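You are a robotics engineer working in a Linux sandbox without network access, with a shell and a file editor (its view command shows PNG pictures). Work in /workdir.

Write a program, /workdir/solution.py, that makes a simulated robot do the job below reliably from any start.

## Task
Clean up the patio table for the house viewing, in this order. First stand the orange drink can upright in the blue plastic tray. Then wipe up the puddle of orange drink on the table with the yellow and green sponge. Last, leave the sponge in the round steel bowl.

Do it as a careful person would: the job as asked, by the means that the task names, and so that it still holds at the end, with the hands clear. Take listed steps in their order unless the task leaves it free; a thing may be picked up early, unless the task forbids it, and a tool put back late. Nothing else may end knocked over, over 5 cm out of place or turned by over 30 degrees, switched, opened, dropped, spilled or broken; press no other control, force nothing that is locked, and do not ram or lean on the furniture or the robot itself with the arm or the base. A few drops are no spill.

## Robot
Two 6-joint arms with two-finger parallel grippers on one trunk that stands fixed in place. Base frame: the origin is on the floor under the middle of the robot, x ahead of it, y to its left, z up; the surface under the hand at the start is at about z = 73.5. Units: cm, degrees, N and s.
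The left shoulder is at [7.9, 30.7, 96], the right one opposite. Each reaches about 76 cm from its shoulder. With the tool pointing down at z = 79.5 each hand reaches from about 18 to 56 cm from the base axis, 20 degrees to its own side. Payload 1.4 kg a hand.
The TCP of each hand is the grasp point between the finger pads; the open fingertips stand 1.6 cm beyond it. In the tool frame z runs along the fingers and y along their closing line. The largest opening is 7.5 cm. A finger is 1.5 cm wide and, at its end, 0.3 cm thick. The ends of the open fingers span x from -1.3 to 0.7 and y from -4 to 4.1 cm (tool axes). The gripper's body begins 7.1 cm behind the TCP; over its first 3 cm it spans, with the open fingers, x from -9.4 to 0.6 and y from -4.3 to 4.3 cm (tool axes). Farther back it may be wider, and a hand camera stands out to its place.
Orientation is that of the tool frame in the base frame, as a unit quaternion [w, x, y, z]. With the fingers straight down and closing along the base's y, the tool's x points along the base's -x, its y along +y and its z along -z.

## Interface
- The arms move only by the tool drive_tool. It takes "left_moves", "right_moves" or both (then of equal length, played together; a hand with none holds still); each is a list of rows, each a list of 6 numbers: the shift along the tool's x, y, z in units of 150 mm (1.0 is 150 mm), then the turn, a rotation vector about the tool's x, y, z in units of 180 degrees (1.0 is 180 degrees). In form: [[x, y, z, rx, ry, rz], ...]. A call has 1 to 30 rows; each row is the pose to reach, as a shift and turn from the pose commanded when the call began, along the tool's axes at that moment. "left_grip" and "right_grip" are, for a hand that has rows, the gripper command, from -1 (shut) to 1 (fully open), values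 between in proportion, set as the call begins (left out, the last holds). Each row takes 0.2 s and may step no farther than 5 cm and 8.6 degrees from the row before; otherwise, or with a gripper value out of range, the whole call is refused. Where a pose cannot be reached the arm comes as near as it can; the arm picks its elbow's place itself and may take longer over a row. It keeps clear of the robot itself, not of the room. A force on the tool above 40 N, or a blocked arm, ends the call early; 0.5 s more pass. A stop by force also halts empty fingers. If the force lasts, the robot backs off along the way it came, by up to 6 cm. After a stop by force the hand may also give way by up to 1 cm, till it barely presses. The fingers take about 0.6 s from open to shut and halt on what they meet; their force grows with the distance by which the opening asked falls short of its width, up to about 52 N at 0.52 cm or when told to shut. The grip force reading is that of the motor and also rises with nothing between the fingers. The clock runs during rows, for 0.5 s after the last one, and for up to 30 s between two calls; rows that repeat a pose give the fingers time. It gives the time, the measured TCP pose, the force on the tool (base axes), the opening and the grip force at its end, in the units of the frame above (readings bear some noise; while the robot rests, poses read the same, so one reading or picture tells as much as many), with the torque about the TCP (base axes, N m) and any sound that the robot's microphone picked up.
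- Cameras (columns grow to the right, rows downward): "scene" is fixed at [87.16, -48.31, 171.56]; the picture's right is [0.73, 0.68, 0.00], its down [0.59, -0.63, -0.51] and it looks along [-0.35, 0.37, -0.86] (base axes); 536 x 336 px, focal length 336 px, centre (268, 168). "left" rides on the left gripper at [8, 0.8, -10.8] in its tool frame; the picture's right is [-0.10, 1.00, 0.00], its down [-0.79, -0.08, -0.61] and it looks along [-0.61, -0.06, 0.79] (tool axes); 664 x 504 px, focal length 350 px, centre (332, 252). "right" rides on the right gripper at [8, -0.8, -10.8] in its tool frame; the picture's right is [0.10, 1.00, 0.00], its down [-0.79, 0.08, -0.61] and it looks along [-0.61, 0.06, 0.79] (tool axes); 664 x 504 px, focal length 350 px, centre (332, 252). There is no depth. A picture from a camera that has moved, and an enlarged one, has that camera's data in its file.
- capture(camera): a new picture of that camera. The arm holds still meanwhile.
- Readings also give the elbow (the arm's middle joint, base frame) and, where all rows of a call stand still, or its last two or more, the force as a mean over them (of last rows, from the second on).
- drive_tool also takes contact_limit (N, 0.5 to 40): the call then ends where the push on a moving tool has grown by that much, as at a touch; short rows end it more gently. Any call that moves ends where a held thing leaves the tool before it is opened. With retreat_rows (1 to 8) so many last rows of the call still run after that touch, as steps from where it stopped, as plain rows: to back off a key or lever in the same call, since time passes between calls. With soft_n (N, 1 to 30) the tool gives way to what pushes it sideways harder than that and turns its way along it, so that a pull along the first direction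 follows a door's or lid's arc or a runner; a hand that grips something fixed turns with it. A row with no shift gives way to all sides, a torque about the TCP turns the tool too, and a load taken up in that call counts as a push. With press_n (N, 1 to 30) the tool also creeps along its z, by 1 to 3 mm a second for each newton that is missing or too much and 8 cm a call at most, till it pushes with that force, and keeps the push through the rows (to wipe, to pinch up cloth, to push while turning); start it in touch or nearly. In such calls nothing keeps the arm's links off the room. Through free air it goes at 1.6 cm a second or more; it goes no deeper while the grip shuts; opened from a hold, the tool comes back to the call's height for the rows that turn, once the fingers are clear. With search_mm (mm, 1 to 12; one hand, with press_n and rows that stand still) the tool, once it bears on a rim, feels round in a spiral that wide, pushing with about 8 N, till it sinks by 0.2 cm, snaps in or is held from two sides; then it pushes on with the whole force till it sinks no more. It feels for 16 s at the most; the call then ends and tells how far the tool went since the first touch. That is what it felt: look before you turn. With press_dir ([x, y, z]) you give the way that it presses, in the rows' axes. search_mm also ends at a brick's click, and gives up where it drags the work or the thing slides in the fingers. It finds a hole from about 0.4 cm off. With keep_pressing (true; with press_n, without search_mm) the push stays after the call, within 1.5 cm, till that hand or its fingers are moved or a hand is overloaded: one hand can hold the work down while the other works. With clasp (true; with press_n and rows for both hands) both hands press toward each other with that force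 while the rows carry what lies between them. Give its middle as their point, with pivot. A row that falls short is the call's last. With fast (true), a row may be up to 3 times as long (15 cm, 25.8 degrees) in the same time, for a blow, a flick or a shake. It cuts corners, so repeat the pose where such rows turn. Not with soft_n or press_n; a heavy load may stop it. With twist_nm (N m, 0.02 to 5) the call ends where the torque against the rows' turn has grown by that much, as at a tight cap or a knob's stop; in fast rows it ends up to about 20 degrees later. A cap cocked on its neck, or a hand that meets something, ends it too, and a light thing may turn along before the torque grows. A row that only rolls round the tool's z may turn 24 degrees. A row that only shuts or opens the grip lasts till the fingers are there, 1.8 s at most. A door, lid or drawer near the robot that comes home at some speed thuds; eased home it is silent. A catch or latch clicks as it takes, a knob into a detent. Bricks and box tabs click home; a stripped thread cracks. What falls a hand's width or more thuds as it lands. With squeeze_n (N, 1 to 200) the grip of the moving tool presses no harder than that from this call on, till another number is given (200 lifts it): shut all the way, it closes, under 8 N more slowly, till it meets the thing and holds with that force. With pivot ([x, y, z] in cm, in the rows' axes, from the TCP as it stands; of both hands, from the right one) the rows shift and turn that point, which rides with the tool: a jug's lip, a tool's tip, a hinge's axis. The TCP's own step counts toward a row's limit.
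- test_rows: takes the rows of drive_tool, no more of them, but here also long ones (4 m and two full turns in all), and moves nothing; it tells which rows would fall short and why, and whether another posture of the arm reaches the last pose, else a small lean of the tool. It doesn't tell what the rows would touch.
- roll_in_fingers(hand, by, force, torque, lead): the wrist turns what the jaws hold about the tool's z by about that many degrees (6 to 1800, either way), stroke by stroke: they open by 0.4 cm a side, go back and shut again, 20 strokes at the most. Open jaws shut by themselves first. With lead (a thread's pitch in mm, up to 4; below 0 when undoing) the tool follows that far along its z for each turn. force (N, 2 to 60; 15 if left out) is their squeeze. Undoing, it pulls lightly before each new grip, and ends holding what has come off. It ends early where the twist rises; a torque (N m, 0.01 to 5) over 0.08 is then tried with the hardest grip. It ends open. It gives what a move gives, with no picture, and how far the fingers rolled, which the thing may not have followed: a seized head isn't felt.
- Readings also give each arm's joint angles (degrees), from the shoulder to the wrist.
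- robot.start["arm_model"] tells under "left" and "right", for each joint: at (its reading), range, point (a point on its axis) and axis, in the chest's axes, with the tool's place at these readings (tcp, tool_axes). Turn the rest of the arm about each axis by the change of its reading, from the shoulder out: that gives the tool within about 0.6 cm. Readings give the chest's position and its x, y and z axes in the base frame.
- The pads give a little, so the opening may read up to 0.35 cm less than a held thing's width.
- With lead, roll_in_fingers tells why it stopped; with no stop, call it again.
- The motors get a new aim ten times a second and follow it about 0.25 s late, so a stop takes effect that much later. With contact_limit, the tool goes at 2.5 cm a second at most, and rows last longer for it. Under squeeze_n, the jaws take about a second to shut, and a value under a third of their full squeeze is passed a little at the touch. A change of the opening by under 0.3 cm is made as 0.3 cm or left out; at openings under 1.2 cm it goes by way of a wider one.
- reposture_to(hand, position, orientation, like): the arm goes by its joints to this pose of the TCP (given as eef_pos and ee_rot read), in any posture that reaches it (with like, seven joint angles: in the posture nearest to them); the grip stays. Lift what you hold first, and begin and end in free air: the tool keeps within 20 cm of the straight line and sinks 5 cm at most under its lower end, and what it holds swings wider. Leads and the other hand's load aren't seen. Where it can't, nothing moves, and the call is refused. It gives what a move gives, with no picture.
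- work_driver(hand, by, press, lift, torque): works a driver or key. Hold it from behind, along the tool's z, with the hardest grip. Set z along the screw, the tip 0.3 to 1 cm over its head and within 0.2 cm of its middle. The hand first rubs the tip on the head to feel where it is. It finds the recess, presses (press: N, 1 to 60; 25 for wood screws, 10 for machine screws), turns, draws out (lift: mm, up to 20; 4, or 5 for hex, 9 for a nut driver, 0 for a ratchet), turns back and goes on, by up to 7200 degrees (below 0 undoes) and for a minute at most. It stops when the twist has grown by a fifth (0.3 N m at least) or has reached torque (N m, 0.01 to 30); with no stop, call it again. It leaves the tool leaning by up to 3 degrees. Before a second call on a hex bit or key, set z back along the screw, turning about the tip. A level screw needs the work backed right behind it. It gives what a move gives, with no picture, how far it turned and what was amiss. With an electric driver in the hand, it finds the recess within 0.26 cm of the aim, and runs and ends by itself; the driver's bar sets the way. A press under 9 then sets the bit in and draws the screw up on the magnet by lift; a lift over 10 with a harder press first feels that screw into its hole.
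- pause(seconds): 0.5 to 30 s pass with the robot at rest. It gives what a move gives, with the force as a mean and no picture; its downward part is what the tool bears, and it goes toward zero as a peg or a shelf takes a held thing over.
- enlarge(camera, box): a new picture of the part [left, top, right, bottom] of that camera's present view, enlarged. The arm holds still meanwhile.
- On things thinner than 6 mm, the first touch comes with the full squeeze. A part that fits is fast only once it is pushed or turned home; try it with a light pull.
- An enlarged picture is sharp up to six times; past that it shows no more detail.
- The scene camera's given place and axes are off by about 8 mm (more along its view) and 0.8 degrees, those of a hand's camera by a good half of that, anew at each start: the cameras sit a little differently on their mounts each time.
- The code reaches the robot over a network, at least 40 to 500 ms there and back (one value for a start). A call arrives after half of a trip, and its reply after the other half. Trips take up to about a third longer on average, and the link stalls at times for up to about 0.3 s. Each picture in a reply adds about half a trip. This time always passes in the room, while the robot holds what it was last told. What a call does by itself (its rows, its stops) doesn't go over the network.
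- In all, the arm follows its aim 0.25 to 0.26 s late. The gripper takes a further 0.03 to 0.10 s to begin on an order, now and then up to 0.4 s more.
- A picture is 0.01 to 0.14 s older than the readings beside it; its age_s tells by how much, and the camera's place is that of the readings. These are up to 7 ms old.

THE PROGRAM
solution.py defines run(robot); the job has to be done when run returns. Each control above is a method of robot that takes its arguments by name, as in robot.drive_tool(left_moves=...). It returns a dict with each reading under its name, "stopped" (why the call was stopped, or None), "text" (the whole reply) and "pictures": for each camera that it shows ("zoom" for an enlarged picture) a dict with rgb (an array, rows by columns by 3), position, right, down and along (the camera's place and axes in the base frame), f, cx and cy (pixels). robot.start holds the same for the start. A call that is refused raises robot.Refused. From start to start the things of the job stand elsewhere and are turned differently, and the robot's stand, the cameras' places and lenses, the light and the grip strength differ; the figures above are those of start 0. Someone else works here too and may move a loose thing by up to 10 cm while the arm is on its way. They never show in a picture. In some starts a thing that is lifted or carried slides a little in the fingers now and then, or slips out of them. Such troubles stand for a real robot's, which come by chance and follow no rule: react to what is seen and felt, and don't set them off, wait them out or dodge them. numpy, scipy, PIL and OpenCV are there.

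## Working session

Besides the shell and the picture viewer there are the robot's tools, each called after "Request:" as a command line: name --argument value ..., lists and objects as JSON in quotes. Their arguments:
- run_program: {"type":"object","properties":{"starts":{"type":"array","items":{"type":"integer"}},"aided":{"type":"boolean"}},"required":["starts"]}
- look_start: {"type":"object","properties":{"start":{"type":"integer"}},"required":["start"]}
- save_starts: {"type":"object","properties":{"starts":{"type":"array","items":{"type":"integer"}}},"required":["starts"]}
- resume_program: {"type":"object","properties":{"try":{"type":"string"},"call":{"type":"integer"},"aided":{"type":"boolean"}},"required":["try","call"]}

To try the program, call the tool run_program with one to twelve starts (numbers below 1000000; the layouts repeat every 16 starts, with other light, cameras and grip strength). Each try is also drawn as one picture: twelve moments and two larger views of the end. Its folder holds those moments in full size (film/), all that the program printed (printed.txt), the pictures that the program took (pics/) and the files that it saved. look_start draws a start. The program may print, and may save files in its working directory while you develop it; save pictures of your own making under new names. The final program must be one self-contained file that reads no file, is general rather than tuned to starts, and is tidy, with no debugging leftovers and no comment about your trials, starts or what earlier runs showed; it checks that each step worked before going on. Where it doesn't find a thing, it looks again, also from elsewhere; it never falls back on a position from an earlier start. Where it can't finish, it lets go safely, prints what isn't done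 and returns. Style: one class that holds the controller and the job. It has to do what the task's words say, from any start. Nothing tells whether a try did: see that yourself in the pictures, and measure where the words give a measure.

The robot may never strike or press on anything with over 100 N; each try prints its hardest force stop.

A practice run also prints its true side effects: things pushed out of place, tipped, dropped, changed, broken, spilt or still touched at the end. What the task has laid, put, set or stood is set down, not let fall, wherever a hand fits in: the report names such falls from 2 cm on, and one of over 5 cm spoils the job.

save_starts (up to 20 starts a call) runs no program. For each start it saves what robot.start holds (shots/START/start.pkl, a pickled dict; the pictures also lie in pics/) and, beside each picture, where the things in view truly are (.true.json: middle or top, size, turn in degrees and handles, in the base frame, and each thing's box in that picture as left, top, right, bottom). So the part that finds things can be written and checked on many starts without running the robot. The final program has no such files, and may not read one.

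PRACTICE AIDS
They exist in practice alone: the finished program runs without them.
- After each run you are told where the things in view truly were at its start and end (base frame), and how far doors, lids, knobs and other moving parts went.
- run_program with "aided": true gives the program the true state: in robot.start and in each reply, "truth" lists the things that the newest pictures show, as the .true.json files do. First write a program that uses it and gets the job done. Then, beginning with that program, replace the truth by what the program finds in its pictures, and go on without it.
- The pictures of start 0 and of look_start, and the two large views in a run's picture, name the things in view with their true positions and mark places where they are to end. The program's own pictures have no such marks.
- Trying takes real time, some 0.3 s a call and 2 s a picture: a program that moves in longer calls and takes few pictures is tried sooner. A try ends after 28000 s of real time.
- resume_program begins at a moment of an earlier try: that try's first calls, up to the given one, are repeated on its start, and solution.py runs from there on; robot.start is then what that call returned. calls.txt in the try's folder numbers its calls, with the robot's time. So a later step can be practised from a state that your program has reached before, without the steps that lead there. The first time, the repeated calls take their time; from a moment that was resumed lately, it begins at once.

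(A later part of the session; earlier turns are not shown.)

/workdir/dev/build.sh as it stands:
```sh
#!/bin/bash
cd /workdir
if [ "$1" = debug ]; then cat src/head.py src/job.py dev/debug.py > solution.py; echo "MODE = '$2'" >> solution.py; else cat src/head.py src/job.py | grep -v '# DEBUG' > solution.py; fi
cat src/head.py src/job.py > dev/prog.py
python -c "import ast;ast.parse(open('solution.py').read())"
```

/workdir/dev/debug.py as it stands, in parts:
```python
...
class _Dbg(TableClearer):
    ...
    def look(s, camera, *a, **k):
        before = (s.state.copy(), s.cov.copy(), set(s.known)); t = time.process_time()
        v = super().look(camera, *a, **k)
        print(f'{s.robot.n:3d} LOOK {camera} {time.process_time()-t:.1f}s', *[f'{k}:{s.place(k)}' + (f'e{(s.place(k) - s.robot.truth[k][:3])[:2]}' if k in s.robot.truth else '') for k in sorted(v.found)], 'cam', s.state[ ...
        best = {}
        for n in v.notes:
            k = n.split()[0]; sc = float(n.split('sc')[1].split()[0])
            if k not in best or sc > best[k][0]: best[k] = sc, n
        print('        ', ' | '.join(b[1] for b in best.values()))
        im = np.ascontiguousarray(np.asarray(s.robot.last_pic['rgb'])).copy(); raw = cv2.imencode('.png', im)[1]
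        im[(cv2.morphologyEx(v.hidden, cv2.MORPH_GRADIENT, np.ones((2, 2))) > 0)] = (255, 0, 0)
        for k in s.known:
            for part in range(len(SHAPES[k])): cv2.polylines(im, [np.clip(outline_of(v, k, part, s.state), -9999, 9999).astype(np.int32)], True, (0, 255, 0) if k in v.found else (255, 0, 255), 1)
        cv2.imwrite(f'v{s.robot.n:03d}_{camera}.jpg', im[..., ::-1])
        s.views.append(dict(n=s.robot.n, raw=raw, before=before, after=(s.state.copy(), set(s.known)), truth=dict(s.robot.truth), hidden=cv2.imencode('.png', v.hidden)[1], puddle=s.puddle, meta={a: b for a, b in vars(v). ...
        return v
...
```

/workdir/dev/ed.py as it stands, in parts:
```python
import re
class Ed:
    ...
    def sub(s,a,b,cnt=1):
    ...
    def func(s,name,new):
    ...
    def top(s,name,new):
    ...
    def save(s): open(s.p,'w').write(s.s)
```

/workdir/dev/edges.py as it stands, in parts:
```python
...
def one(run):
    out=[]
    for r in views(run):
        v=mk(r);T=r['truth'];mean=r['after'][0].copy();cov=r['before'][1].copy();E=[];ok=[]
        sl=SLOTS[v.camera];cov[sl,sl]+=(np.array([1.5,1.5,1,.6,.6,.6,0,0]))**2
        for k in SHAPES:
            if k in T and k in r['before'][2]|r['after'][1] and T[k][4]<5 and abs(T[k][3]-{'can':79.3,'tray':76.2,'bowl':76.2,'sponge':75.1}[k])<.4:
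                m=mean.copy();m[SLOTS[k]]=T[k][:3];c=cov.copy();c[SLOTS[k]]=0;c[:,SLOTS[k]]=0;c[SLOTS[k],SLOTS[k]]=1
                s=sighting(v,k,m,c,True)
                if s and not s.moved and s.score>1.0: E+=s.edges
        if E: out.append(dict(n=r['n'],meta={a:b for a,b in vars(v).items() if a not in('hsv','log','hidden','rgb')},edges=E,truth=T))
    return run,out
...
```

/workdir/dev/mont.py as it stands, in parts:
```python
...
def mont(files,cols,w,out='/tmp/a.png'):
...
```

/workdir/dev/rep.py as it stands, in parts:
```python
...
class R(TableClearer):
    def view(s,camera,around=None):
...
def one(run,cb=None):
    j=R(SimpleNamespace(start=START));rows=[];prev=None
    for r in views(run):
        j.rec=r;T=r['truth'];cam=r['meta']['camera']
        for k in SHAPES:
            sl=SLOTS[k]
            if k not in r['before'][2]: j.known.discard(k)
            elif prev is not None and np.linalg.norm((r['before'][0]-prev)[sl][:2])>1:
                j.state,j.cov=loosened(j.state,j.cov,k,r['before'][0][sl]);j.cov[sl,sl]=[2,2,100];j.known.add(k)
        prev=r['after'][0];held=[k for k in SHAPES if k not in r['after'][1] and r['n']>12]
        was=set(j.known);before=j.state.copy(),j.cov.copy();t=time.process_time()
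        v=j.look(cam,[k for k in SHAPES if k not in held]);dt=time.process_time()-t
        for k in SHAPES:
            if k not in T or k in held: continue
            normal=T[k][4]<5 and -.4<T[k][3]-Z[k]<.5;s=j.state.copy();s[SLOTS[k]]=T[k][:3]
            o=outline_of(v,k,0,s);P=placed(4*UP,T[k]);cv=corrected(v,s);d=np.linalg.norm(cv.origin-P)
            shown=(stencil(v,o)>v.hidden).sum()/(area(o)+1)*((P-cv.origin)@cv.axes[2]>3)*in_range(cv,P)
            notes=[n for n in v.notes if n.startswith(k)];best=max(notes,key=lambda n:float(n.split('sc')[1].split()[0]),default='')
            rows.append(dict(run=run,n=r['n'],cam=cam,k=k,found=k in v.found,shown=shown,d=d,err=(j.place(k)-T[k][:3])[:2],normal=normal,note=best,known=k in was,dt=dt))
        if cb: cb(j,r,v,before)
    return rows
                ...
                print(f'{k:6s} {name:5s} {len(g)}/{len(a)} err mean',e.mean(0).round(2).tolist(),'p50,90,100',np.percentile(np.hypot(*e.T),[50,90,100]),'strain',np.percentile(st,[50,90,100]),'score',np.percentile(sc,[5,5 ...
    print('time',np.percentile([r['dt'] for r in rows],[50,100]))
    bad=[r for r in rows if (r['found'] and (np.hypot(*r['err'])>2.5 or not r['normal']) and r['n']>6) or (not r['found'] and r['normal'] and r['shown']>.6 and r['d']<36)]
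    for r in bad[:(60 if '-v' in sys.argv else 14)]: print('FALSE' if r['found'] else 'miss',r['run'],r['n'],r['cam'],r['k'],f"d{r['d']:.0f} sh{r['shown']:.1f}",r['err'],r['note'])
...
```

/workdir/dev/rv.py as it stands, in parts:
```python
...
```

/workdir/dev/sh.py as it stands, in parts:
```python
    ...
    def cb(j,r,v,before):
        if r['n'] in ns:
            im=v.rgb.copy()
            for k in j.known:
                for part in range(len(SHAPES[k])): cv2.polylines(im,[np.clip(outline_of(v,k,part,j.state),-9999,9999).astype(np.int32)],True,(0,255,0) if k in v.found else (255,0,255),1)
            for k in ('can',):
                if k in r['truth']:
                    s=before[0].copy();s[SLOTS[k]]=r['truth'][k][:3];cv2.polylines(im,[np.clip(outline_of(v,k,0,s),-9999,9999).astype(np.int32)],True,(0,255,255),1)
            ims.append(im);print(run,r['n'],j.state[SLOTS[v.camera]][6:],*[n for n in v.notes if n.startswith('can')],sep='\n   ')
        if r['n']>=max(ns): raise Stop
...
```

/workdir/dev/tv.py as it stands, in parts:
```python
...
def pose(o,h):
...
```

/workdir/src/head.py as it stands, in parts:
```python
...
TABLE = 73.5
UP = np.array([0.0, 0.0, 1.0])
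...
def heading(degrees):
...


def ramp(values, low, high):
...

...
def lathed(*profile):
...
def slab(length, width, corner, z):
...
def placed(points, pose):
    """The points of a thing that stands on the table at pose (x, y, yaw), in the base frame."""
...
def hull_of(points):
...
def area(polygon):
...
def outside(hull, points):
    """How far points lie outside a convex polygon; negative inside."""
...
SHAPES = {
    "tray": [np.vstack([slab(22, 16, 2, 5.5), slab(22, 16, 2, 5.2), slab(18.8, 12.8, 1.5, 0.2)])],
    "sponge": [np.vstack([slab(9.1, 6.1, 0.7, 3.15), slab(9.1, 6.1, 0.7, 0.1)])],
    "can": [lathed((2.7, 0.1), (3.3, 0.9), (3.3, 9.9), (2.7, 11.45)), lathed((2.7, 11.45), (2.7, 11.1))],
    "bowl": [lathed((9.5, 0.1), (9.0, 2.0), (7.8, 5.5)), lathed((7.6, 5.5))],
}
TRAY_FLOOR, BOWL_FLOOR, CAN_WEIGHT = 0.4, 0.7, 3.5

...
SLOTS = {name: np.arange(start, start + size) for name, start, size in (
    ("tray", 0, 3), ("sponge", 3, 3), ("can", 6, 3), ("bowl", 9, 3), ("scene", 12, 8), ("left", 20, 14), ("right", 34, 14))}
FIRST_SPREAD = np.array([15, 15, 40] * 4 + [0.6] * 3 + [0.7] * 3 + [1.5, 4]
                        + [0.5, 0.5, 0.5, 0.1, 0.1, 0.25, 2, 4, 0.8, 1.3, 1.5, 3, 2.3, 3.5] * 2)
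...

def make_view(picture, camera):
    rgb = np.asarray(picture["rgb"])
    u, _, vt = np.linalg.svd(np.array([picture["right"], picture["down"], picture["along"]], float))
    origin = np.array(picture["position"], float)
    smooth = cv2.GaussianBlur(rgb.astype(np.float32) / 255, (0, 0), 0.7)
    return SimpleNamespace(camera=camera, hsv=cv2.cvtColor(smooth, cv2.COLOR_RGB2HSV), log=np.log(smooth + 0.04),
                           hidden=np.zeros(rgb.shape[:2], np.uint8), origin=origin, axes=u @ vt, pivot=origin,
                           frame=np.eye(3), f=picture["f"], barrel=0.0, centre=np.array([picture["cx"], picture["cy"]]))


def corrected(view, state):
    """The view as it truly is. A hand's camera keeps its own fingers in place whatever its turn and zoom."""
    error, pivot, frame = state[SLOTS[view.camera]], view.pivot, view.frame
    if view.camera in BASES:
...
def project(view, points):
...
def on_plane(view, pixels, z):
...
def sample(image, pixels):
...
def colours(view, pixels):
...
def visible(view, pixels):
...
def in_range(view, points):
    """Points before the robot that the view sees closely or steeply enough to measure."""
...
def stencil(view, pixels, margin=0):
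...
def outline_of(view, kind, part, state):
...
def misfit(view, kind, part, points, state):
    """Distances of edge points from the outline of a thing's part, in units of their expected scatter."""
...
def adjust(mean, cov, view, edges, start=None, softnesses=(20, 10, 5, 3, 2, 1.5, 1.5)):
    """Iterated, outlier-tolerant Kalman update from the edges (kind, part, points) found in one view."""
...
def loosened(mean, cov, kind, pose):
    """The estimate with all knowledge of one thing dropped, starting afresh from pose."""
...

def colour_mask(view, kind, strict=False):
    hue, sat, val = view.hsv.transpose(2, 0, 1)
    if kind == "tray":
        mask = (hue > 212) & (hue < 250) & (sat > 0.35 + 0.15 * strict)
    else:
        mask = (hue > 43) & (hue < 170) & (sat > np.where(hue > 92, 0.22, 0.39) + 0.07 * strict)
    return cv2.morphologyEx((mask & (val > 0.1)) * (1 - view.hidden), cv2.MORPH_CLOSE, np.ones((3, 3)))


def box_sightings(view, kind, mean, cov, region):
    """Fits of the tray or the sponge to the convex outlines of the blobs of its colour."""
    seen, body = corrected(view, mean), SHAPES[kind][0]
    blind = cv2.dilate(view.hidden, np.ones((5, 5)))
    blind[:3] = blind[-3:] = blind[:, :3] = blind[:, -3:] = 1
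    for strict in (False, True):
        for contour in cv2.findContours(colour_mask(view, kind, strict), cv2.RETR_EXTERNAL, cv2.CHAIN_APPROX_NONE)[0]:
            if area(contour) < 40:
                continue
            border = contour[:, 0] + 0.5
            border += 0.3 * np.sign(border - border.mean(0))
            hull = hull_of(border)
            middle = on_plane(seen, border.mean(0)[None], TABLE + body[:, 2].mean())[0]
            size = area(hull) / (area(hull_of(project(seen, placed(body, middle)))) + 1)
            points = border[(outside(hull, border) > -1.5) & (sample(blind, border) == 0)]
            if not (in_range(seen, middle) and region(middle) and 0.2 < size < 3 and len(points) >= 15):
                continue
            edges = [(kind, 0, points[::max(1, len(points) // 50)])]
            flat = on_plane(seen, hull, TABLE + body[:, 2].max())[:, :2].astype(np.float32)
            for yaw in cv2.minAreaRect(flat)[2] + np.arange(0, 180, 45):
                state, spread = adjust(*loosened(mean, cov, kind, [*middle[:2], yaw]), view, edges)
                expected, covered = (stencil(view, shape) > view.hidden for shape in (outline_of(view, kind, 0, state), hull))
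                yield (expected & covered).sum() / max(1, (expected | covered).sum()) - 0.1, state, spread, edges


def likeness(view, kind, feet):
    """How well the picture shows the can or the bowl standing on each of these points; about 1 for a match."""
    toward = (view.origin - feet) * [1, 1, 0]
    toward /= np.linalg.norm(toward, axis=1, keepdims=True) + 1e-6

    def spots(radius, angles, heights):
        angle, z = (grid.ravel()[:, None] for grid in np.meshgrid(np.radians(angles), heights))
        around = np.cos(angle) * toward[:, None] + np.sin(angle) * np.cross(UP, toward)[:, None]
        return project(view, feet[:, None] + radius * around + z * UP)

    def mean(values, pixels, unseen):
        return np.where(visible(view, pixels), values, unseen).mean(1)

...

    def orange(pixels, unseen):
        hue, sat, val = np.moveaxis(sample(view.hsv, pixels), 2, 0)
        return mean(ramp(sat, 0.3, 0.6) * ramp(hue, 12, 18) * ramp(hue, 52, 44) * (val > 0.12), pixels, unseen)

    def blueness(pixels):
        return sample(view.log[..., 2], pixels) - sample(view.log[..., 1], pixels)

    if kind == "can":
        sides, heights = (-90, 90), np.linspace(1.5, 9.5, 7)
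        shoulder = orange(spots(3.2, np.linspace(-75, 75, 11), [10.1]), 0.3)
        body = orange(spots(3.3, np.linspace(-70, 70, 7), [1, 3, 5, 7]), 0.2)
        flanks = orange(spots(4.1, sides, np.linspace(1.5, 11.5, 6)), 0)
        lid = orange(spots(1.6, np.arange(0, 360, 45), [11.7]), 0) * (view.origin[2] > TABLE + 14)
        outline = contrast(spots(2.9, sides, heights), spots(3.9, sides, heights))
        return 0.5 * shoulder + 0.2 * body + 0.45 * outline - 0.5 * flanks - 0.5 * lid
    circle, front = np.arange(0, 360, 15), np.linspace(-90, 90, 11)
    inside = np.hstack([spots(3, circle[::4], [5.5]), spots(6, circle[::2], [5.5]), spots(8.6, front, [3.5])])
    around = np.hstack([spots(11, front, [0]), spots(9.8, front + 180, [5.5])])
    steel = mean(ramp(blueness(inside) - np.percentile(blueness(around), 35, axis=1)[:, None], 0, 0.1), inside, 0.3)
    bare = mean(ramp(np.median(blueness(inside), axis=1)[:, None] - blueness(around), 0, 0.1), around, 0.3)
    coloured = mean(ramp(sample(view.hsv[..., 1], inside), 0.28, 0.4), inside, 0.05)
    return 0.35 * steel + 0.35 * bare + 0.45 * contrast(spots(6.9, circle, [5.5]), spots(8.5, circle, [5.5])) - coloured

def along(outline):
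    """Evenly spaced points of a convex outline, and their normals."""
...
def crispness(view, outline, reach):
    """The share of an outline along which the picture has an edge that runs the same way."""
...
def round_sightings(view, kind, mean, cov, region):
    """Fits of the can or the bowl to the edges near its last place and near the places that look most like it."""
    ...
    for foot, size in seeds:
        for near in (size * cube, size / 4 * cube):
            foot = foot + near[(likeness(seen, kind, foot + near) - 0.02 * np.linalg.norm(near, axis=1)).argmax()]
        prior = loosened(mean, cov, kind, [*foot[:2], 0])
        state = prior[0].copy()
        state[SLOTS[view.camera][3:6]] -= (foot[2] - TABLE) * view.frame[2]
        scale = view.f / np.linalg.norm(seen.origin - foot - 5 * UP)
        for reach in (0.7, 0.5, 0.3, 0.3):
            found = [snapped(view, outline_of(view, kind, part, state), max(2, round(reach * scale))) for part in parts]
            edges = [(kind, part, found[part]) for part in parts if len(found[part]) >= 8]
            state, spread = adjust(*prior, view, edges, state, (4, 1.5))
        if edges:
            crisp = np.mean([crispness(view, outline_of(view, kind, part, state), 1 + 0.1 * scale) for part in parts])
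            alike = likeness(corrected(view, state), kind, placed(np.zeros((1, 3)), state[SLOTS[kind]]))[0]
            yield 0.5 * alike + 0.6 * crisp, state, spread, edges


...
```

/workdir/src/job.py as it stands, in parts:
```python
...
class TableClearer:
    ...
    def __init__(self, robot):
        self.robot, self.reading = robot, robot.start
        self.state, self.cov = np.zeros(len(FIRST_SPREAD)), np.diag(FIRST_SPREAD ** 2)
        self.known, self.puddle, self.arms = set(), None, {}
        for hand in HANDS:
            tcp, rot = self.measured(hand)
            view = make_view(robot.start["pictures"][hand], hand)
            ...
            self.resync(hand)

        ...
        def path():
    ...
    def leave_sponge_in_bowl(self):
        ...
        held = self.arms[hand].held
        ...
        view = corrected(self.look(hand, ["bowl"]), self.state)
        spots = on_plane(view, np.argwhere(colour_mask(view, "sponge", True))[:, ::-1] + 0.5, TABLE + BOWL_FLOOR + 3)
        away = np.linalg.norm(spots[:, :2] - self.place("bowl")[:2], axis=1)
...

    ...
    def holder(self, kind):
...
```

View /tmp/a.png

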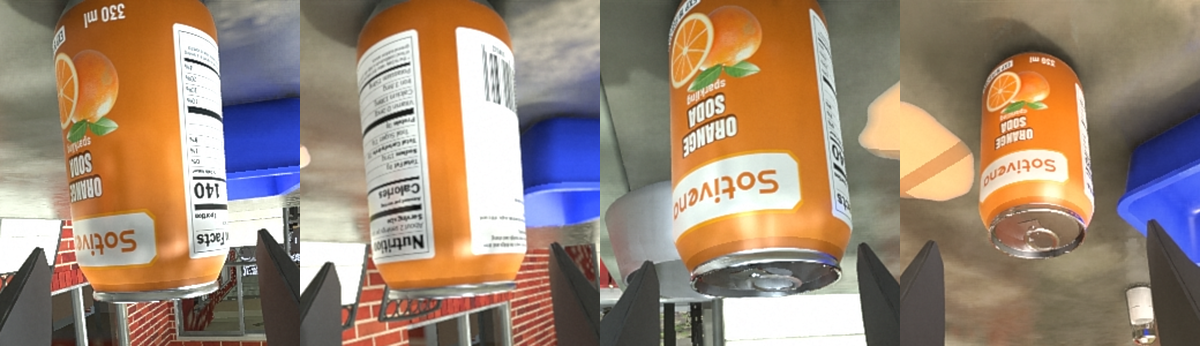

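```bash
cd /workdir && python - <<'EOF'
import sys;sys.path.insert(0,'dev')
from ed import Ed
e=Ed('src/head.py')
e.sub("lathed((2.7, 0.1), (3.3, 0.9), (3.3, 9.9), (2.7, 11.45)), lathed((2.7, 11.45), (2.7, 11.1))","lathed((3.3, 1.0), (3.3, 9.9), (2.7, 11.45)), lathed((2.7, 11.45), (2.7, 11.2))")
e.top('make_view','''
def make_view(picture, camera):
    smooth = cv2.GaussianBlur(np.asarray(picture["rgb"], np.float32) / 255, (0, 0), 0.7)
    hsv = cv2.cvtColor(smooth, cv2.COLOR_RGB2HSV)
    hue, sat, val = hsv.transpose(2, 0, 1)
    orange = ramp(hue, 12, 18) * ramp(hue, 52, 44) * (val > 0.12)
    u, _, vt = np.linalg.svd(np.array([picture["right"], picture["down"], picture["along"]], float))
    origin = np.array(picture["position"], float)
    return SimpleNamespace(
        camera=camera, hsv=hsv, log=np.log(smooth + 0.04), orange=orange * ramp(sat, 0.3, 0.6), paint=orange * ramp(sat, 0.52, 0.7),
        hidden=np.zeros(hue.shape, np.uint8), origin=origin, axes=u @ vt, pivot=origin, frame=np.eye(3), f=picture["f"],
        barrel=0.0, centre=np.array([picture["cx"], picture["cy"]]))
''')
e.sub('''        hue, sat, val = np.moveaxis(sample(view.hsv, pixels), 2, 0)
        return mean(ramp(sat, 0.3, 0.6) * ramp(hue, 12, 18) * ramp(hue, 52, 44) * (val > 0.12), pixels, unseen)
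''','''        return mean(sample(view.orange, pixels), pixels, unseen)
''')
e.sub('''        return 0.5 * shoulder + 0.2 * body + 0.45 * outline - 0.5 * flanks - 0.5 * lid''','''        beyond = spots(3.7, np.linspace(-70, 70, 7), [0.3, -1.0])
        spill = mean(sample(view.paint, beyond), beyond, 0)
        return 0.5 * shoulder + 0.2 * body + 0.45 * outline - 0.5 * (flanks + lid + spill)''')
e.sub("np.linspace(-70, 70, 7), [1, 3, 5, 7]","np.linspace(-70, 70, 7), [1.3, 3, 5, 7]")
e.top('snapped','''
def snapped(view, outline, reach, outermost):
    """The strongest colour edges within reach pixels of an outline. An outermost edge has no can's paint beyond it."""
    points, normal = along(outline)
    steps = np.arange(-reach, reach + 0.01, 0.5)
    lines = points + steps[:, None] * normal
    strength = np.linalg.norm(colours(view, lines + normal) - colours(view, lines - normal), axis=2)
    if outermost:
        strength *= 1 - 0.9 * np.max([sample(view.paint, lines + step * normal) for step in (2.5, 2.5 + reach / 2)], axis=0)
    pick = np.arange(len(lines)), (strength / (strength + 0.25) * (1 - 0.3 * (steps / reach) ** 2)).argmax(1)
    return lines[pick][visible(view, lines).all(1) & (strength[pick] > 0.07)]
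''')
e.sub("max(2, round(reach * scale))) for part in parts]","max(2, round(reach * scale)), kind == \"can\" and part == 0)\n                     for part in parts]")
e.sub('''            yield 0.5 * alike + 0.6 * crisp, state, spread, edges''','''            rim, normal = along(outline_of(view, kind, 0, state))
            beyond = rim + (2 + scale * np.array([[0.2], [0.6]])) * normal
            leak = (sample(view.paint, beyond) * visible(view, beyond)).max(1).mean() * (kind == "can")
            yield 0.5 * alike + 0.6 * crisp - 0.6 * leak, state, spread, edges''')
e.save()
e=Ed('dev/debug.py');e.sub("('hsv', 'log', 'hidden')","('hsv', 'log', 'hidden', 'orange', 'paint')");e.save()
e=Ed('dev/edges.py');e.sub("('hsv','log','hidden','rgb')","('hsv','log','hidden','rgb','orange','paint')");e.save()
EOF
dev/build.sh debug; export OMP_NUM_THREADS=1 OPENBLAS_NUM_THREADS=1; cd dev && python rep.py '01[345]_*' | grep -v -E '^(tray|sponge|bowl) +scene'
```

```text
tray   far   85/87 err mean [0.12, 0.17] p50,90,100 [0.83 1.41 2.73] strain [0.3 1.2 3.2] score [1.13, 1.26]
sponge far   78/80 err mean [-0.13, 0.42] p50,90,100 [0.79 1.76 2.55] strain [0.3 1.8 4.6] score [1.11, 1.23]
sponge near  9/9 err mean [-0.27, 0.21] p50,90,100 [0.63 1.48 1.65] strain [0.4  1.12 1.2 ] score [1.04, 1.24]
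can    scene 34/36 err mean [0.47, 0.24] p50,90,100 [0.62 2.45 3.69] strain [0.1  1.05 1.4 ] score [0.94, 1.05]
can    far   108/110 err mean [0.36, 0.21] p50,90,100 [0.59 1.66 2.35] strain [0.4 2.  5.6] score [1.03, 1.23]
can    near  25/27 err mean [0.24, 0.15] p50,90,100 [0.57 1.27 1.76] strain [0.8  1.46 2.  ] score [0.95, 1.14]
bowl   far   64/66 err mean [0.39, 0.26] p50,90,100 [0.75 1.55 3.2 ] strain [0.45 1.7  6.5 ] score [1.07, 1.27]
time [0.49 1.32]
FALSE 013_start15 42 left bowl d31 sh0.6 [3.08 0.88] bowl m0.76 a0.92 st4.7 sh0.90 mv0 sc1.08 [ 46.5   2.3 -11.3]
FALSE 014_start14 7 left tray d78 sh0.8 [1.02 2.47] tray m0.86 a0.98 st0.1 sh0.90 mv0 sc1.25 [ 82.8 -16.9  98.6]
miss 015_start11 17 left tray d32 sh0.9 [0.35 0.02] 
miss 015_start13 50 right can d18 sh1.0 [-0.06  0.25] can m0.60 a0.62 st2.2 sh1.01 mv0 sc0.83 [47.8 15.7 20.4]
FALSE 015_start14 7 left tray d78 sh0.8 [1.24 2.44] tray m0.86 a0.98 st0.2 sh0.92 mv0 sc1.25 [ 82.7 -16.9  98.1]
miss 015_start14 14 right can d17 sh0.9 [-0.26  0.65] can m0.49 a0.74 st1.4 sh1.01 mv0 sc0.77 [59.7  2.6 -1.7]
miss 015_start4 47 left tray d35 sh0.8 [-0.43  0.14] tray m0.26 a0.82 st0.4 sh0.71 mv0 sc0.59 [77.4  6.7 18.1]
FALSE 015_start6 7 left sponge d67 sh1.0 [0.75 2.43] sponge m0.86 a0.88 st0.8 sh0.89 mv0 sc1.21 [ 54.7 -22.  157.9]
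8 bad
```

```bash
cd /workdir/dev && sed -i "s/for k in j.known:/for k in (j.known if not ALL else ['can']):/; s/^ims=\[\]/ims=[];ALL=True/" sh.py && cat > /tmp/t.py <<'EOF'
import sys;sys.path.insert(0,'/workdir/dev')
from rep import *
from mont import mont
ims=[]
for run,n in (('015_start13',50),('015_start14',14),('015_start14',27)):
  def cb(j,r,v,before):
    if r['n']==n:
        reg=lambda p:np.linalg.norm(p[...,:2]-before[0][6:8],axis=-1)<17
        m,st,sp,E=next(round_sightings(v,'can',*before,reg));im=v.rgb.copy()
        for part in (0,1): cv2.polylines(im,[outline_of(v,'can',part,st).astype(np.int32)],True,(0,255,0),1)
        for k,p,pts in E:
            for q in pts: cv2.circle(im,tuple(q.astype(int).tolist()),2,(0,0,255) if p else (255,0,255),-1)
        print(m,likeness(corrected(v,st),'can',placed(np.zeros((1,3)),st[6:9])),[crispness(v,outline_of(v,'can',p,st),3) for p in (0,1)]);ims.append(im[0:330,170:500]);1/0
  try: one(run,cb)
  except ZeroDivisionError: pass
mont(ims,3,400)
EOF
python /tmp/t.py
```

```text
0.77039963 [0.75] [np.float32(0.72637963), np.float32(0.5577729)]
0.5008404 [0.48] [np.float32(0.5368441), np.float32(0.50838035)]
0.64956576 [0.65] [np.float32(0.65025514), np.float32(0.48894995)]
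```

View /tmp/a.png

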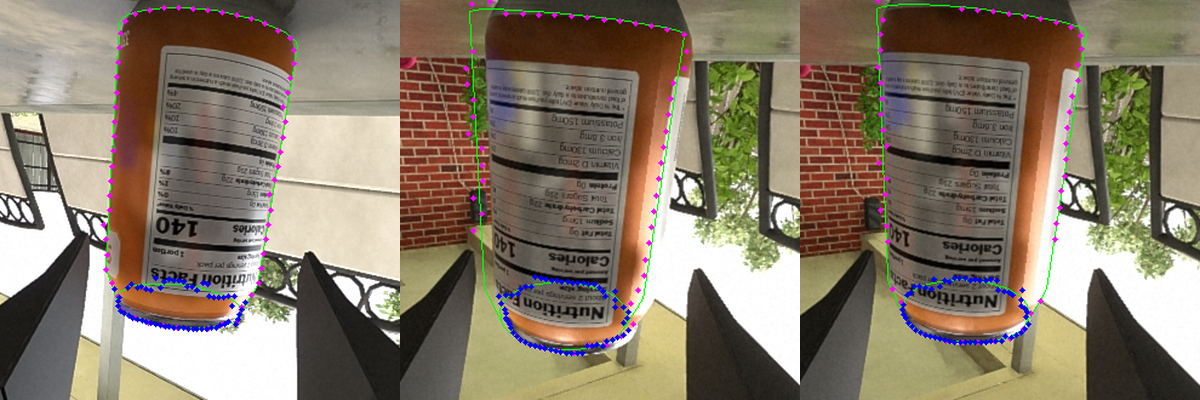

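```bash
cd /workdir && python - <<'EOF'
import sys;sys.path.insert(0,'dev')
from ed import Ed
e=Ed('src/head.py')
e.sub('''TRAY_FLOOR, BOWL_FLOOR''','''SHAPES["tipped sponge"] = [np.vstack([slab(9.1, 3.15, 0.5, 6.1), slab(9.1, 3.15, 0.5, 0.1)])]
SHAPES["fallen can"] = [part[:, ::-1] * [1, 1, -1] + [-5.75, 0, 3.3] for part in SHAPES["can"]]  # its lid toward its yaw
POSTURES = {"tray": ["tray"], "sponge": ["sponge", "tipped sponge"], "can": ["can", "fallen can"], "bowl": ["bowl"]}
TRAY_FLOOR, BOWL_FLOOR''')
e.sub('''FIRST_SPREAD = np''','''SLOTS.update({kind: SLOTS[thing] for thing, kinds in POSTURES.items() for kind in kinds})
FIRST_SPREAD = np''')
e.top('colour_mask','''
def colour_mask(view, kind, strict=False):
    hue, sat, val = view.hsv.transpose(2, 0, 1)
    if kind == "tray":
        mask = (hue > 212) & (hue < 250) & (sat > 0.35 + 0.15 * strict)
    elif kind in POSTURES["sponge"]:
        mask = (hue > 43) & (hue < 170) & (sat > np.where(hue > 92, 0.22, 0.39) + 0.07 * strict)
    else:
        mask = (view.paint if strict else view.orange) > 0.5
    return cv2.morphologyEx((mask & (val > 0.1)) * (1 - view.hidden), cv2.MORPH_CLOSE, np.ones((3, 3)))


def blobs(view, kind):
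    """The blobs of a thing's colour, each as its convex outline and the points of its own border on that outline."""
    blind = cv2.dilate(view.hidden, np.ones((5, 5)))
    blind[:3] = blind[-3:] = blind[:, :3] = blind[:, -3:] = 1
    for strict in (False, True):
        for contour in cv2.findContours(colour_mask(view, kind, strict), cv2.RETR_EXTERNAL, cv2.CHAIN_APPROX_NONE)[0]:
            if area(contour) >= 40:
                border = contour[:, 0] + 0.5
                border += 0.3 * np.sign(border - border.mean(0))
                hull = hull_of(border)
                points = border[(outside(hull, border) > -1.5) & (sample(blind, border) == 0)]
                if len(points) >= 15:
                    yield hull, points[::max(1, len(points) // 50)]
''')
e.top('box_sightings','''
def blob_sightings(view, kind, mean, cov, region):
    """Fits of an oblong thing to the blobs of its colour, as (match, state, spread, edges)."""
    seen, body = corrected(view, mean), SHAPES[kind][0]
    for hull, points in blobs(view, kind):
        middle = on_plane(seen, hull.mean(0)[None], TABLE + body[:, 2].mean())[0]
        size = area(hull) / (area(hull_of(project(seen, placed(body, middle)))) + 1)
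        if not (in_range(seen, middle) and region(middle) and 0.2 < size < 3):
            continue
        edges, flat = [(kind, 0, points)], on_plane(seen, hull, TABLE + body[:, 2].max())[:, :2].astype(np.float32)
        for yaw in cv2.minAreaRect(flat)[2] + np.arange(0, 180, 45):
            state, spread = adjust(*loosened(mean, cov, kind, [*middle[:2], yaw]), view, edges)
            expected, covered = (stencil(view, shape) > view.hidden for shape in (outline_of(view, kind, 0, state), hull))
            yield (expected & covered).sum() / max(1, (expected | covered).sum()) - 0.1, state, spread, edges
''')
e.sub('''def likeness(view, kind, feet):
    """How well the picture shows the can or the bowl standing on each of these points; about 1 for a match."""
    toward = (view.origin - feet) * [1, 1, 0]
    toward /= np.linalg.norm(toward, axis=1, keepdims=True) + 1e-6
''','''def likeness(view, kind, feet, axis=UP):
    """How well the picture shows the can or the bowl with its foot on each of these points; about 1 for a match."""
    above = (view.origin - feet) @ axis
    toward = view.origin - feet - above[:, None] * axis
    toward /= np.linalg.norm(toward, axis=1, keepdims=True) + 1e-6
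''')
e.sub("np.cross(UP, toward)[:, None]","np.cross(axis, toward)[:, None]")
e.sub("radius * around + z * UP)","radius * around + z * axis)")
e.sub('''    if kind == "can":
        sides,''','''    if kind in POSTURES["can"]:
        sides,''')
e.sub("* (view.origin[2] > TABLE + 14)","* (above > 14)")
e.top('round_sightings','''
def standing_guesses(view, kind, mean, cov, region):
    """States to fit the standing can or the bowl from: near its last place, and where the picture looks most like it."""
    seen, slot = corrected(view, mean), SLOTS[kind]
    feet = np.stack(np.meshgrid(np.arange(15, 105.0), np.arange(-70, 70.0), TABLE), -1).reshape(-1, 3)
    feet = feet[region(feet) & in_range(seen, feet) & visible(seen, project(seen, feet + 6 * UP))]
    if not len(feet):
        return
    feet = np.vstack([feet + lift * UP for lift in ([0] if view.camera == "scene" else [-1.6, -0.8, 0, 0.8, 1.6])])
    scores, last, seeds = likeness(seen, kind, feet), placed(np.zeros(3), mean[slot]), []
    if np.linalg.norm(feet - last, axis=1).min() < 2:
        seeds.append((last, 2.0))
        for hull, points in blobs(view, kind) if kind == "can" else ():
            outline = outline_of(view, kind, 0, mean)
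            if outside(outline, hull.mean(0)) < 0 and 0.4 < area(hull) / area(outline) < 2:
                yield adjust(*loosened(mean, cov, kind, mean[slot]), view, [(kind, 0, points)])[0]
    floor = max(0.45, scores.max() - 0.2)
    while len(seeds) < 5 and scores.max() > floor:
        seeds.append((feet[scores.argmax()], 0.75))
        scores[np.linalg.norm(feet - seeds[-1][0], axis=1) < 3] = 0
    cube = np.stack(np.meshgrid(*[np.linspace(-1, 1, 9)] * 3), -1).reshape(-1, 3)
    for foot, size in seeds:
        for near in (size * cube, size / 4 * cube):
            foot = foot + near[(likeness(seen, kind, foot + near) - 0.02 * np.linalg.norm(near, axis=1)).argmax()]
        state = mean.copy()
        state[slot[:2]] = foot[:2]
        state[SLOTS[view.camera][3:6]] -= (foot[2] - TABLE) * view.frame[2]
        yield state


def fallen_guesses(view, kind, mean, cov, region):
    """States to fit the fallen can from: the best fits to orange blobs, with the lid at either end."""
    slot, taken = SLOTS[kind], []
    for match, state, _, _ in sorted(blob_sightings(view, kind, mean, cov, region), key=lambda fit: -fit[0]):
        ends = placed(np.array([[-5.0, 0, 0], [5, 0, 0]]), state[slot])
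        if match > 0.3 and len(taken) < 3 and all(cKDTree(other).query(ends)[0].max() > 1.5 for other in taken):
            taken.append(ends)
            for flip in (0, 180):
                yield state + flip * (np.arange(len(state)) == slot[2])


def round_sightings(view, kind, mean, cov, region):
    """Fits of the can or the bowl to the edges in the picture, as (match, state, spread, edges)."""
    slot, fallen, painted = SLOTS[kind], kind == "fallen can", kind in POSTURES["can"]

    def foot_and_axis(pose):
        return (placed(np.array([-5.75, 0, 3.3]), pose), heading(pose[2])) if fallen else (placed(np.zeros(3), pose), UP)

    for state in (fallen_guesses if fallen else standing_guesses)(view, kind, mean, cov, region):
        prior, (foot, axis) = loosened(mean, cov, kind, state[slot]), foot_and_axis(state[slot])
        eye = corrected(view, state).origin - foot
        scale, parts = view.f / np.linalg.norm(eye - 5 * axis), range(1 if painted and eye @ axis < 13 else 2)
        for reach in (0.7, 0.5, 0.3, 0.3):
            found = [snapped(view, outline_of(view, kind, part, state), max(2, round(reach * scale)), painted and not part)
                     for part in parts]
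            edges = [(kind, part, found[part]) for part in parts if len(found[part]) >= 8]
            state, spread = adjust(*prior, view, edges, state, (4, 1.5))
        if edges:
            foot, axis = foot_and_axis(state[slot])
            alike = likeness(corrected(view, state), kind, foot[None], axis)[0]
            crisp = np.mean([crispness(view, outline_of(view, kind, part, state), 1 + 0.1 * scale) for part in parts])
            rim, normal = along(outline_of(view, kind, 0, state))
            beyond = rim + (2 + scale * np.array([[0.2], [0.6]])) * normal
            leak = (sample(view.paint, beyond) * visible(view, beyond)).max(1).mean() * painted
            yield 0.5 * alike + 0.6 * crisp - 0.6 * leak, state, spread, edges
''')
e.top('sighting','''
def sighting(view, kind, mean, cov, last_kind):
    """The best convincing match for a thing in one posture, or None. It takes more to believe in a change."""
    slot, camera, best = SLOTS[kind], SLOTS[view.camera], None

    def region(points):
        return np.linalg.norm(points[..., :2] - mean[slot][:2], axis=-1) < (17 if last_kind else np.inf)

    fits = blob_sightings if len(SHAPES[kind]) == 1 else round_sightings
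    for match, state, spread, edges in fits(view, kind, mean, cov, region):
        agree = (abs(np.concatenate([misfit(view, *edge, state) for edge in edges])) < 1.5).mean()
        strain = (state - mean)[camera] @ np.linalg.solve(cov[np.ix_(camera, camera)], (state - mean)[camera])
        outline = outline_of(view, kind, 0, state)
        shown = (stencil(view, outline) > view.hidden).sum() / (area(outline) + 1)
        change = (state - mean)[slot]
        change[2] = 0 if kind in ("can", "bowl") else (change[2] + 90) % 180 - 90
        slack = 0.3 + 0.01 * np.linalg.norm(view.origin - placed(UP, state[slot]))
        doubt = (cov + spread)[np.ix_(slot, slot)] + np.diag([slack, slack, 4]) ** 2
        moved = kind != last_kind or change @ np.linalg.solve(doubt, change) > 10
        score = match + 0.4 * agree - 0.01 * strain - 0.15 * moved - 0.05 * (kind != last_kind and kind not in POSTURES)
        view.notes.append(f"{kind.replace(' ', '_')} m{match:.2f} a{agree:.2f} st{strain:.1f} sh{shown:.2f} mv{int(moved)} sc{score:.2f} {state[slot].round(1)}")  # DEBUG
        if score > 0.88 and shown > (0.6 if moved else 0.25) and (best is None or score > best.score):
            best = SimpleNamespace(kind=kind, score=score, state=state, edges=edges, moved=moved, yaw=state[slot][2] - change[2])
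    return best
''')
e.save()

e=Ed('src/job.py')
e.sub("self.known, self.puddle, self.arms = set(), None, {}","self.known, self.puddle, self.arms = {}, None, {}")
e.func('look','''
    def look(self, camera, things=tuple(POSTURES), around=None):
        """Take a picture and bring the things' places up to date. The view returned lists what it showed."""
        view = self.view(camera, around)
        view.found = set()
        for thing in things:
            slot, last, match = SLOTS[thing], self.known.get(thing), None
            self.cov[slot, slot] += np.array([0.1, 0.1, 0.3]) ** 2
            for kind in sorted(POSTURES[thing], key=lambda kind: kind != last) * (not self.holder(thing)):
                if not match or match.moved or match.score < 1.15:
                    match = max(match, sighting(view, kind, self.state, self.cov, last), key=lambda fit: fit.score if fit else 0)
            if match:
                self.state[slot[2]] = match.yaw
                if match.moved:
                    self.state, self.cov = loosened(self.state, self.cov, thing, match.state[slot])
                self.state, self.cov = adjust(self.state, self.cov, view, match.edges, match.state, (4, 2, 1.5))
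                self.known[thing] = match.kind
                view.found.add(thing)
        return view
''')
e.save()
e=Ed('dev/rep.py')
e.sub("        for k in SHAPES:\n            sl=SLOTS[k]\n            if k not in r['before'][2]: j.known.discard(k)","        for k in POSTURES:\n            sl=SLOTS[k]\n            if k not in r['before'][2]: j.known.pop(k,None)")
e.sub("j.known.add(k)","j.known[k]=k")
e.s=e.s.replace("for k in SHAPES","for k in POSTURES")
e.sub("n.startswith(k)]","n.split()[0].endswith(k)]")
e.sub("known=k in was,dt=dt)","known=k in was,dt=dt,odd=j.known.get(k,k)!=k)")
e.sub("or not r['normal']) and r['n']>6)","and r['n']>8 or r['odd']==r['normal']))")
e.sub("    print('time'","    print('odd',sum(r['found'] and r['odd'] for r in rows if not r['normal']),'of',sum(r['shown']>.6 for r in rows if not r['normal']))\n    print('time'")
e.save()
EOF
dev/build.sh debug; export OMP_NUM_THREADS=1 OPENBLAS_NUM_THREADS=1; cd dev && python rep.py '01[2345]_*' | grep -v -E '^(tray|sponge|bowl) +scene'
```

```text
tray   far   91/93 err mean [0.37, 0.28] p50,90,100 [ 0.83  1.54 13.32] strain [0.3 1.3 9.5] score [1.12, 1.25]
sponge far   87/91 err mean [-0.1, 0.46] p50,90,100 [1.03 1.65 2.76] strain [ 0.2  1.8 15.8] score [1.04, 1.23]
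sponge near  8/9 err mean [-0.16, -0.01] p50,90,100 [0.65 1.17 1.52] strain [0.4  1.23 2.7 ] score [1.04, 1.25]
can    scene 35/37 err mean [0.46, 0.32] p50,90,100 [0.78 2.45 3.75] strain [0.1 0.9 1.3] score [0.95, 1.03]
can    far   109/112 err mean [0.4, 0.28] p50,90,100 [0.74 1.75 3.88] strain [0.5  1.78 7.9 ] score [1.04, 1.23]
can    near  26/28 err mean [0.22, 0.14] p50,90,100 [0.62 1.32 1.73] strain [0.3  1.15 4.4 ] score [0.96, 1.2]
bowl   far   74/76 err mean [0.37, 0.27] p50,90,100 [0.73 1.55 3.04] strain [ 0.65  2.84 17.2 ] score [1.06, 1.25]
odd 5 of 30
time [0.67 1.57]
FALSE 013_start1 29 left can d31 sh1.0 [ 2.64 -0.61] can m0.87 a0.88 st0.5 sh1.01 mv0 sc1.22 [ 75.9  12.4 -23. ]
FALSE 013_start15 42 left bowl d31 sh0.6 [2.96 0.67] bowl m0.75 a0.86 st2.6 sh0.89 mv0 sc1.07 [46.4  1.8  3.4]
miss 014_start14 18 right sponge d21 sh1.0 [-0.58  1.49] sponge m0.73 a0.42 st5.8 sh1.02 mv1 sc0.70 [ 78.3 -38.7  60.7]
FALSE 014_start14 32 right tray d46 sh0.0 [4.84 1.09] tray m0.88 a1.00 st0.0 sh0.56 mv1 sc1.13 [ 88.3 -16.1  12.3]
FALSE 015_start0 9 right tray d63 sh0.9 [10.92 -0.71] tray m0.88 a0.93 st3.5 sh0.84 mv0 sc1.22 [ 88.1 -29.6 146.5]
FALSE 015_start0 9 right can d59 sh0.6 [2.58 1.38] can m0.66 a0.99 st2.1 sh0.68 mv0 sc1.03 [ 66.1  13.5 -22.3]
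FALSE 015_start0 12 right can d28 sh1.0 [2.91 1.74] can m0.86 a0.87 st5.4 sh1.01 mv0 sc1.15 [ 65.7  11.4 -11.3]
FALSE 015_start0 22 scene bowl d114 sh0.2 [1.96 2.  ] bowl m0.57 a0.92 st0.0 sh0.30 mv0 sc0.94 [37.7 -8.4 10.5]
miss 015_start11 17 left tray d32 sh0.9 [0.41 0.01] 
FALSE 015_start14 22 right tray d68 sh0.6 [10.99  7.53] tray m0.87 a0.91 st9.5 sh0.76 mv1 sc0.99 [93.3 -8.6 10.8]
FALSE 015_start14 25 right tray d42 sh0.2 [8.35 7.37] tray m0.89 a0.92 st0.3 sh0.63 mv0 sc1.26 [ 89.9 -10.8 187. ]
FALSE 015_start14 25 right can d25 sh1.0 [2.32 3.11] can m0.93 a0.86 st7.9 sh1.01 mv1 sc1.04 [63.   6.5 45.9]
miss 015_start14 27 right can d16 sh0.7 [2.32 3.11] can m0.48 a0.70 st0.1 sh0.71 mv0 sc0.76 [62.2  4.8 54.1]
FALSE 015_start14 35 right tray d68 sh0.5 [5.01 5.35] tray m0.88 a0.95 st0.7 sh0.72 mv1 sc1.11 [91.4 -6.7 14.1]
18 bad
```

```bash
cd /workdir; ls; wc -l src/*.py dev/*.py
```

```text
dev
pics
runs
shots
solution.py
src
start0
   534 src/head.py
   727 src/job.py
    45 src/kin.py
   361 src/vision.py
    77 dev/base.py
    18 dev/col.py
    67 dev/debug.py
    15 dev/delta.py
    17 dev/ed.py
    19 dev/edges.py
    21 dev/err0.py
    37 dev/fing.py
    12 dev/fing2.py
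    19 dev/fing3.py
    43 dev/gfit.py
    28 dev/kin0.py
    21 dev/lag.py
    13 dev/lens.py
    27 dev/lens2.py
    12 dev/mont.py
    35 dev/plan.py
  1261 dev/prog.py
    16 dev/rect.py
    47 dev/rep.py
    11 dev/rv.py
    20 dev/sh.py
    27 dev/show.py
    62 dev/tv.py
    11 dev/tv2.py
   124 dev/v1.py
  3727 total
```

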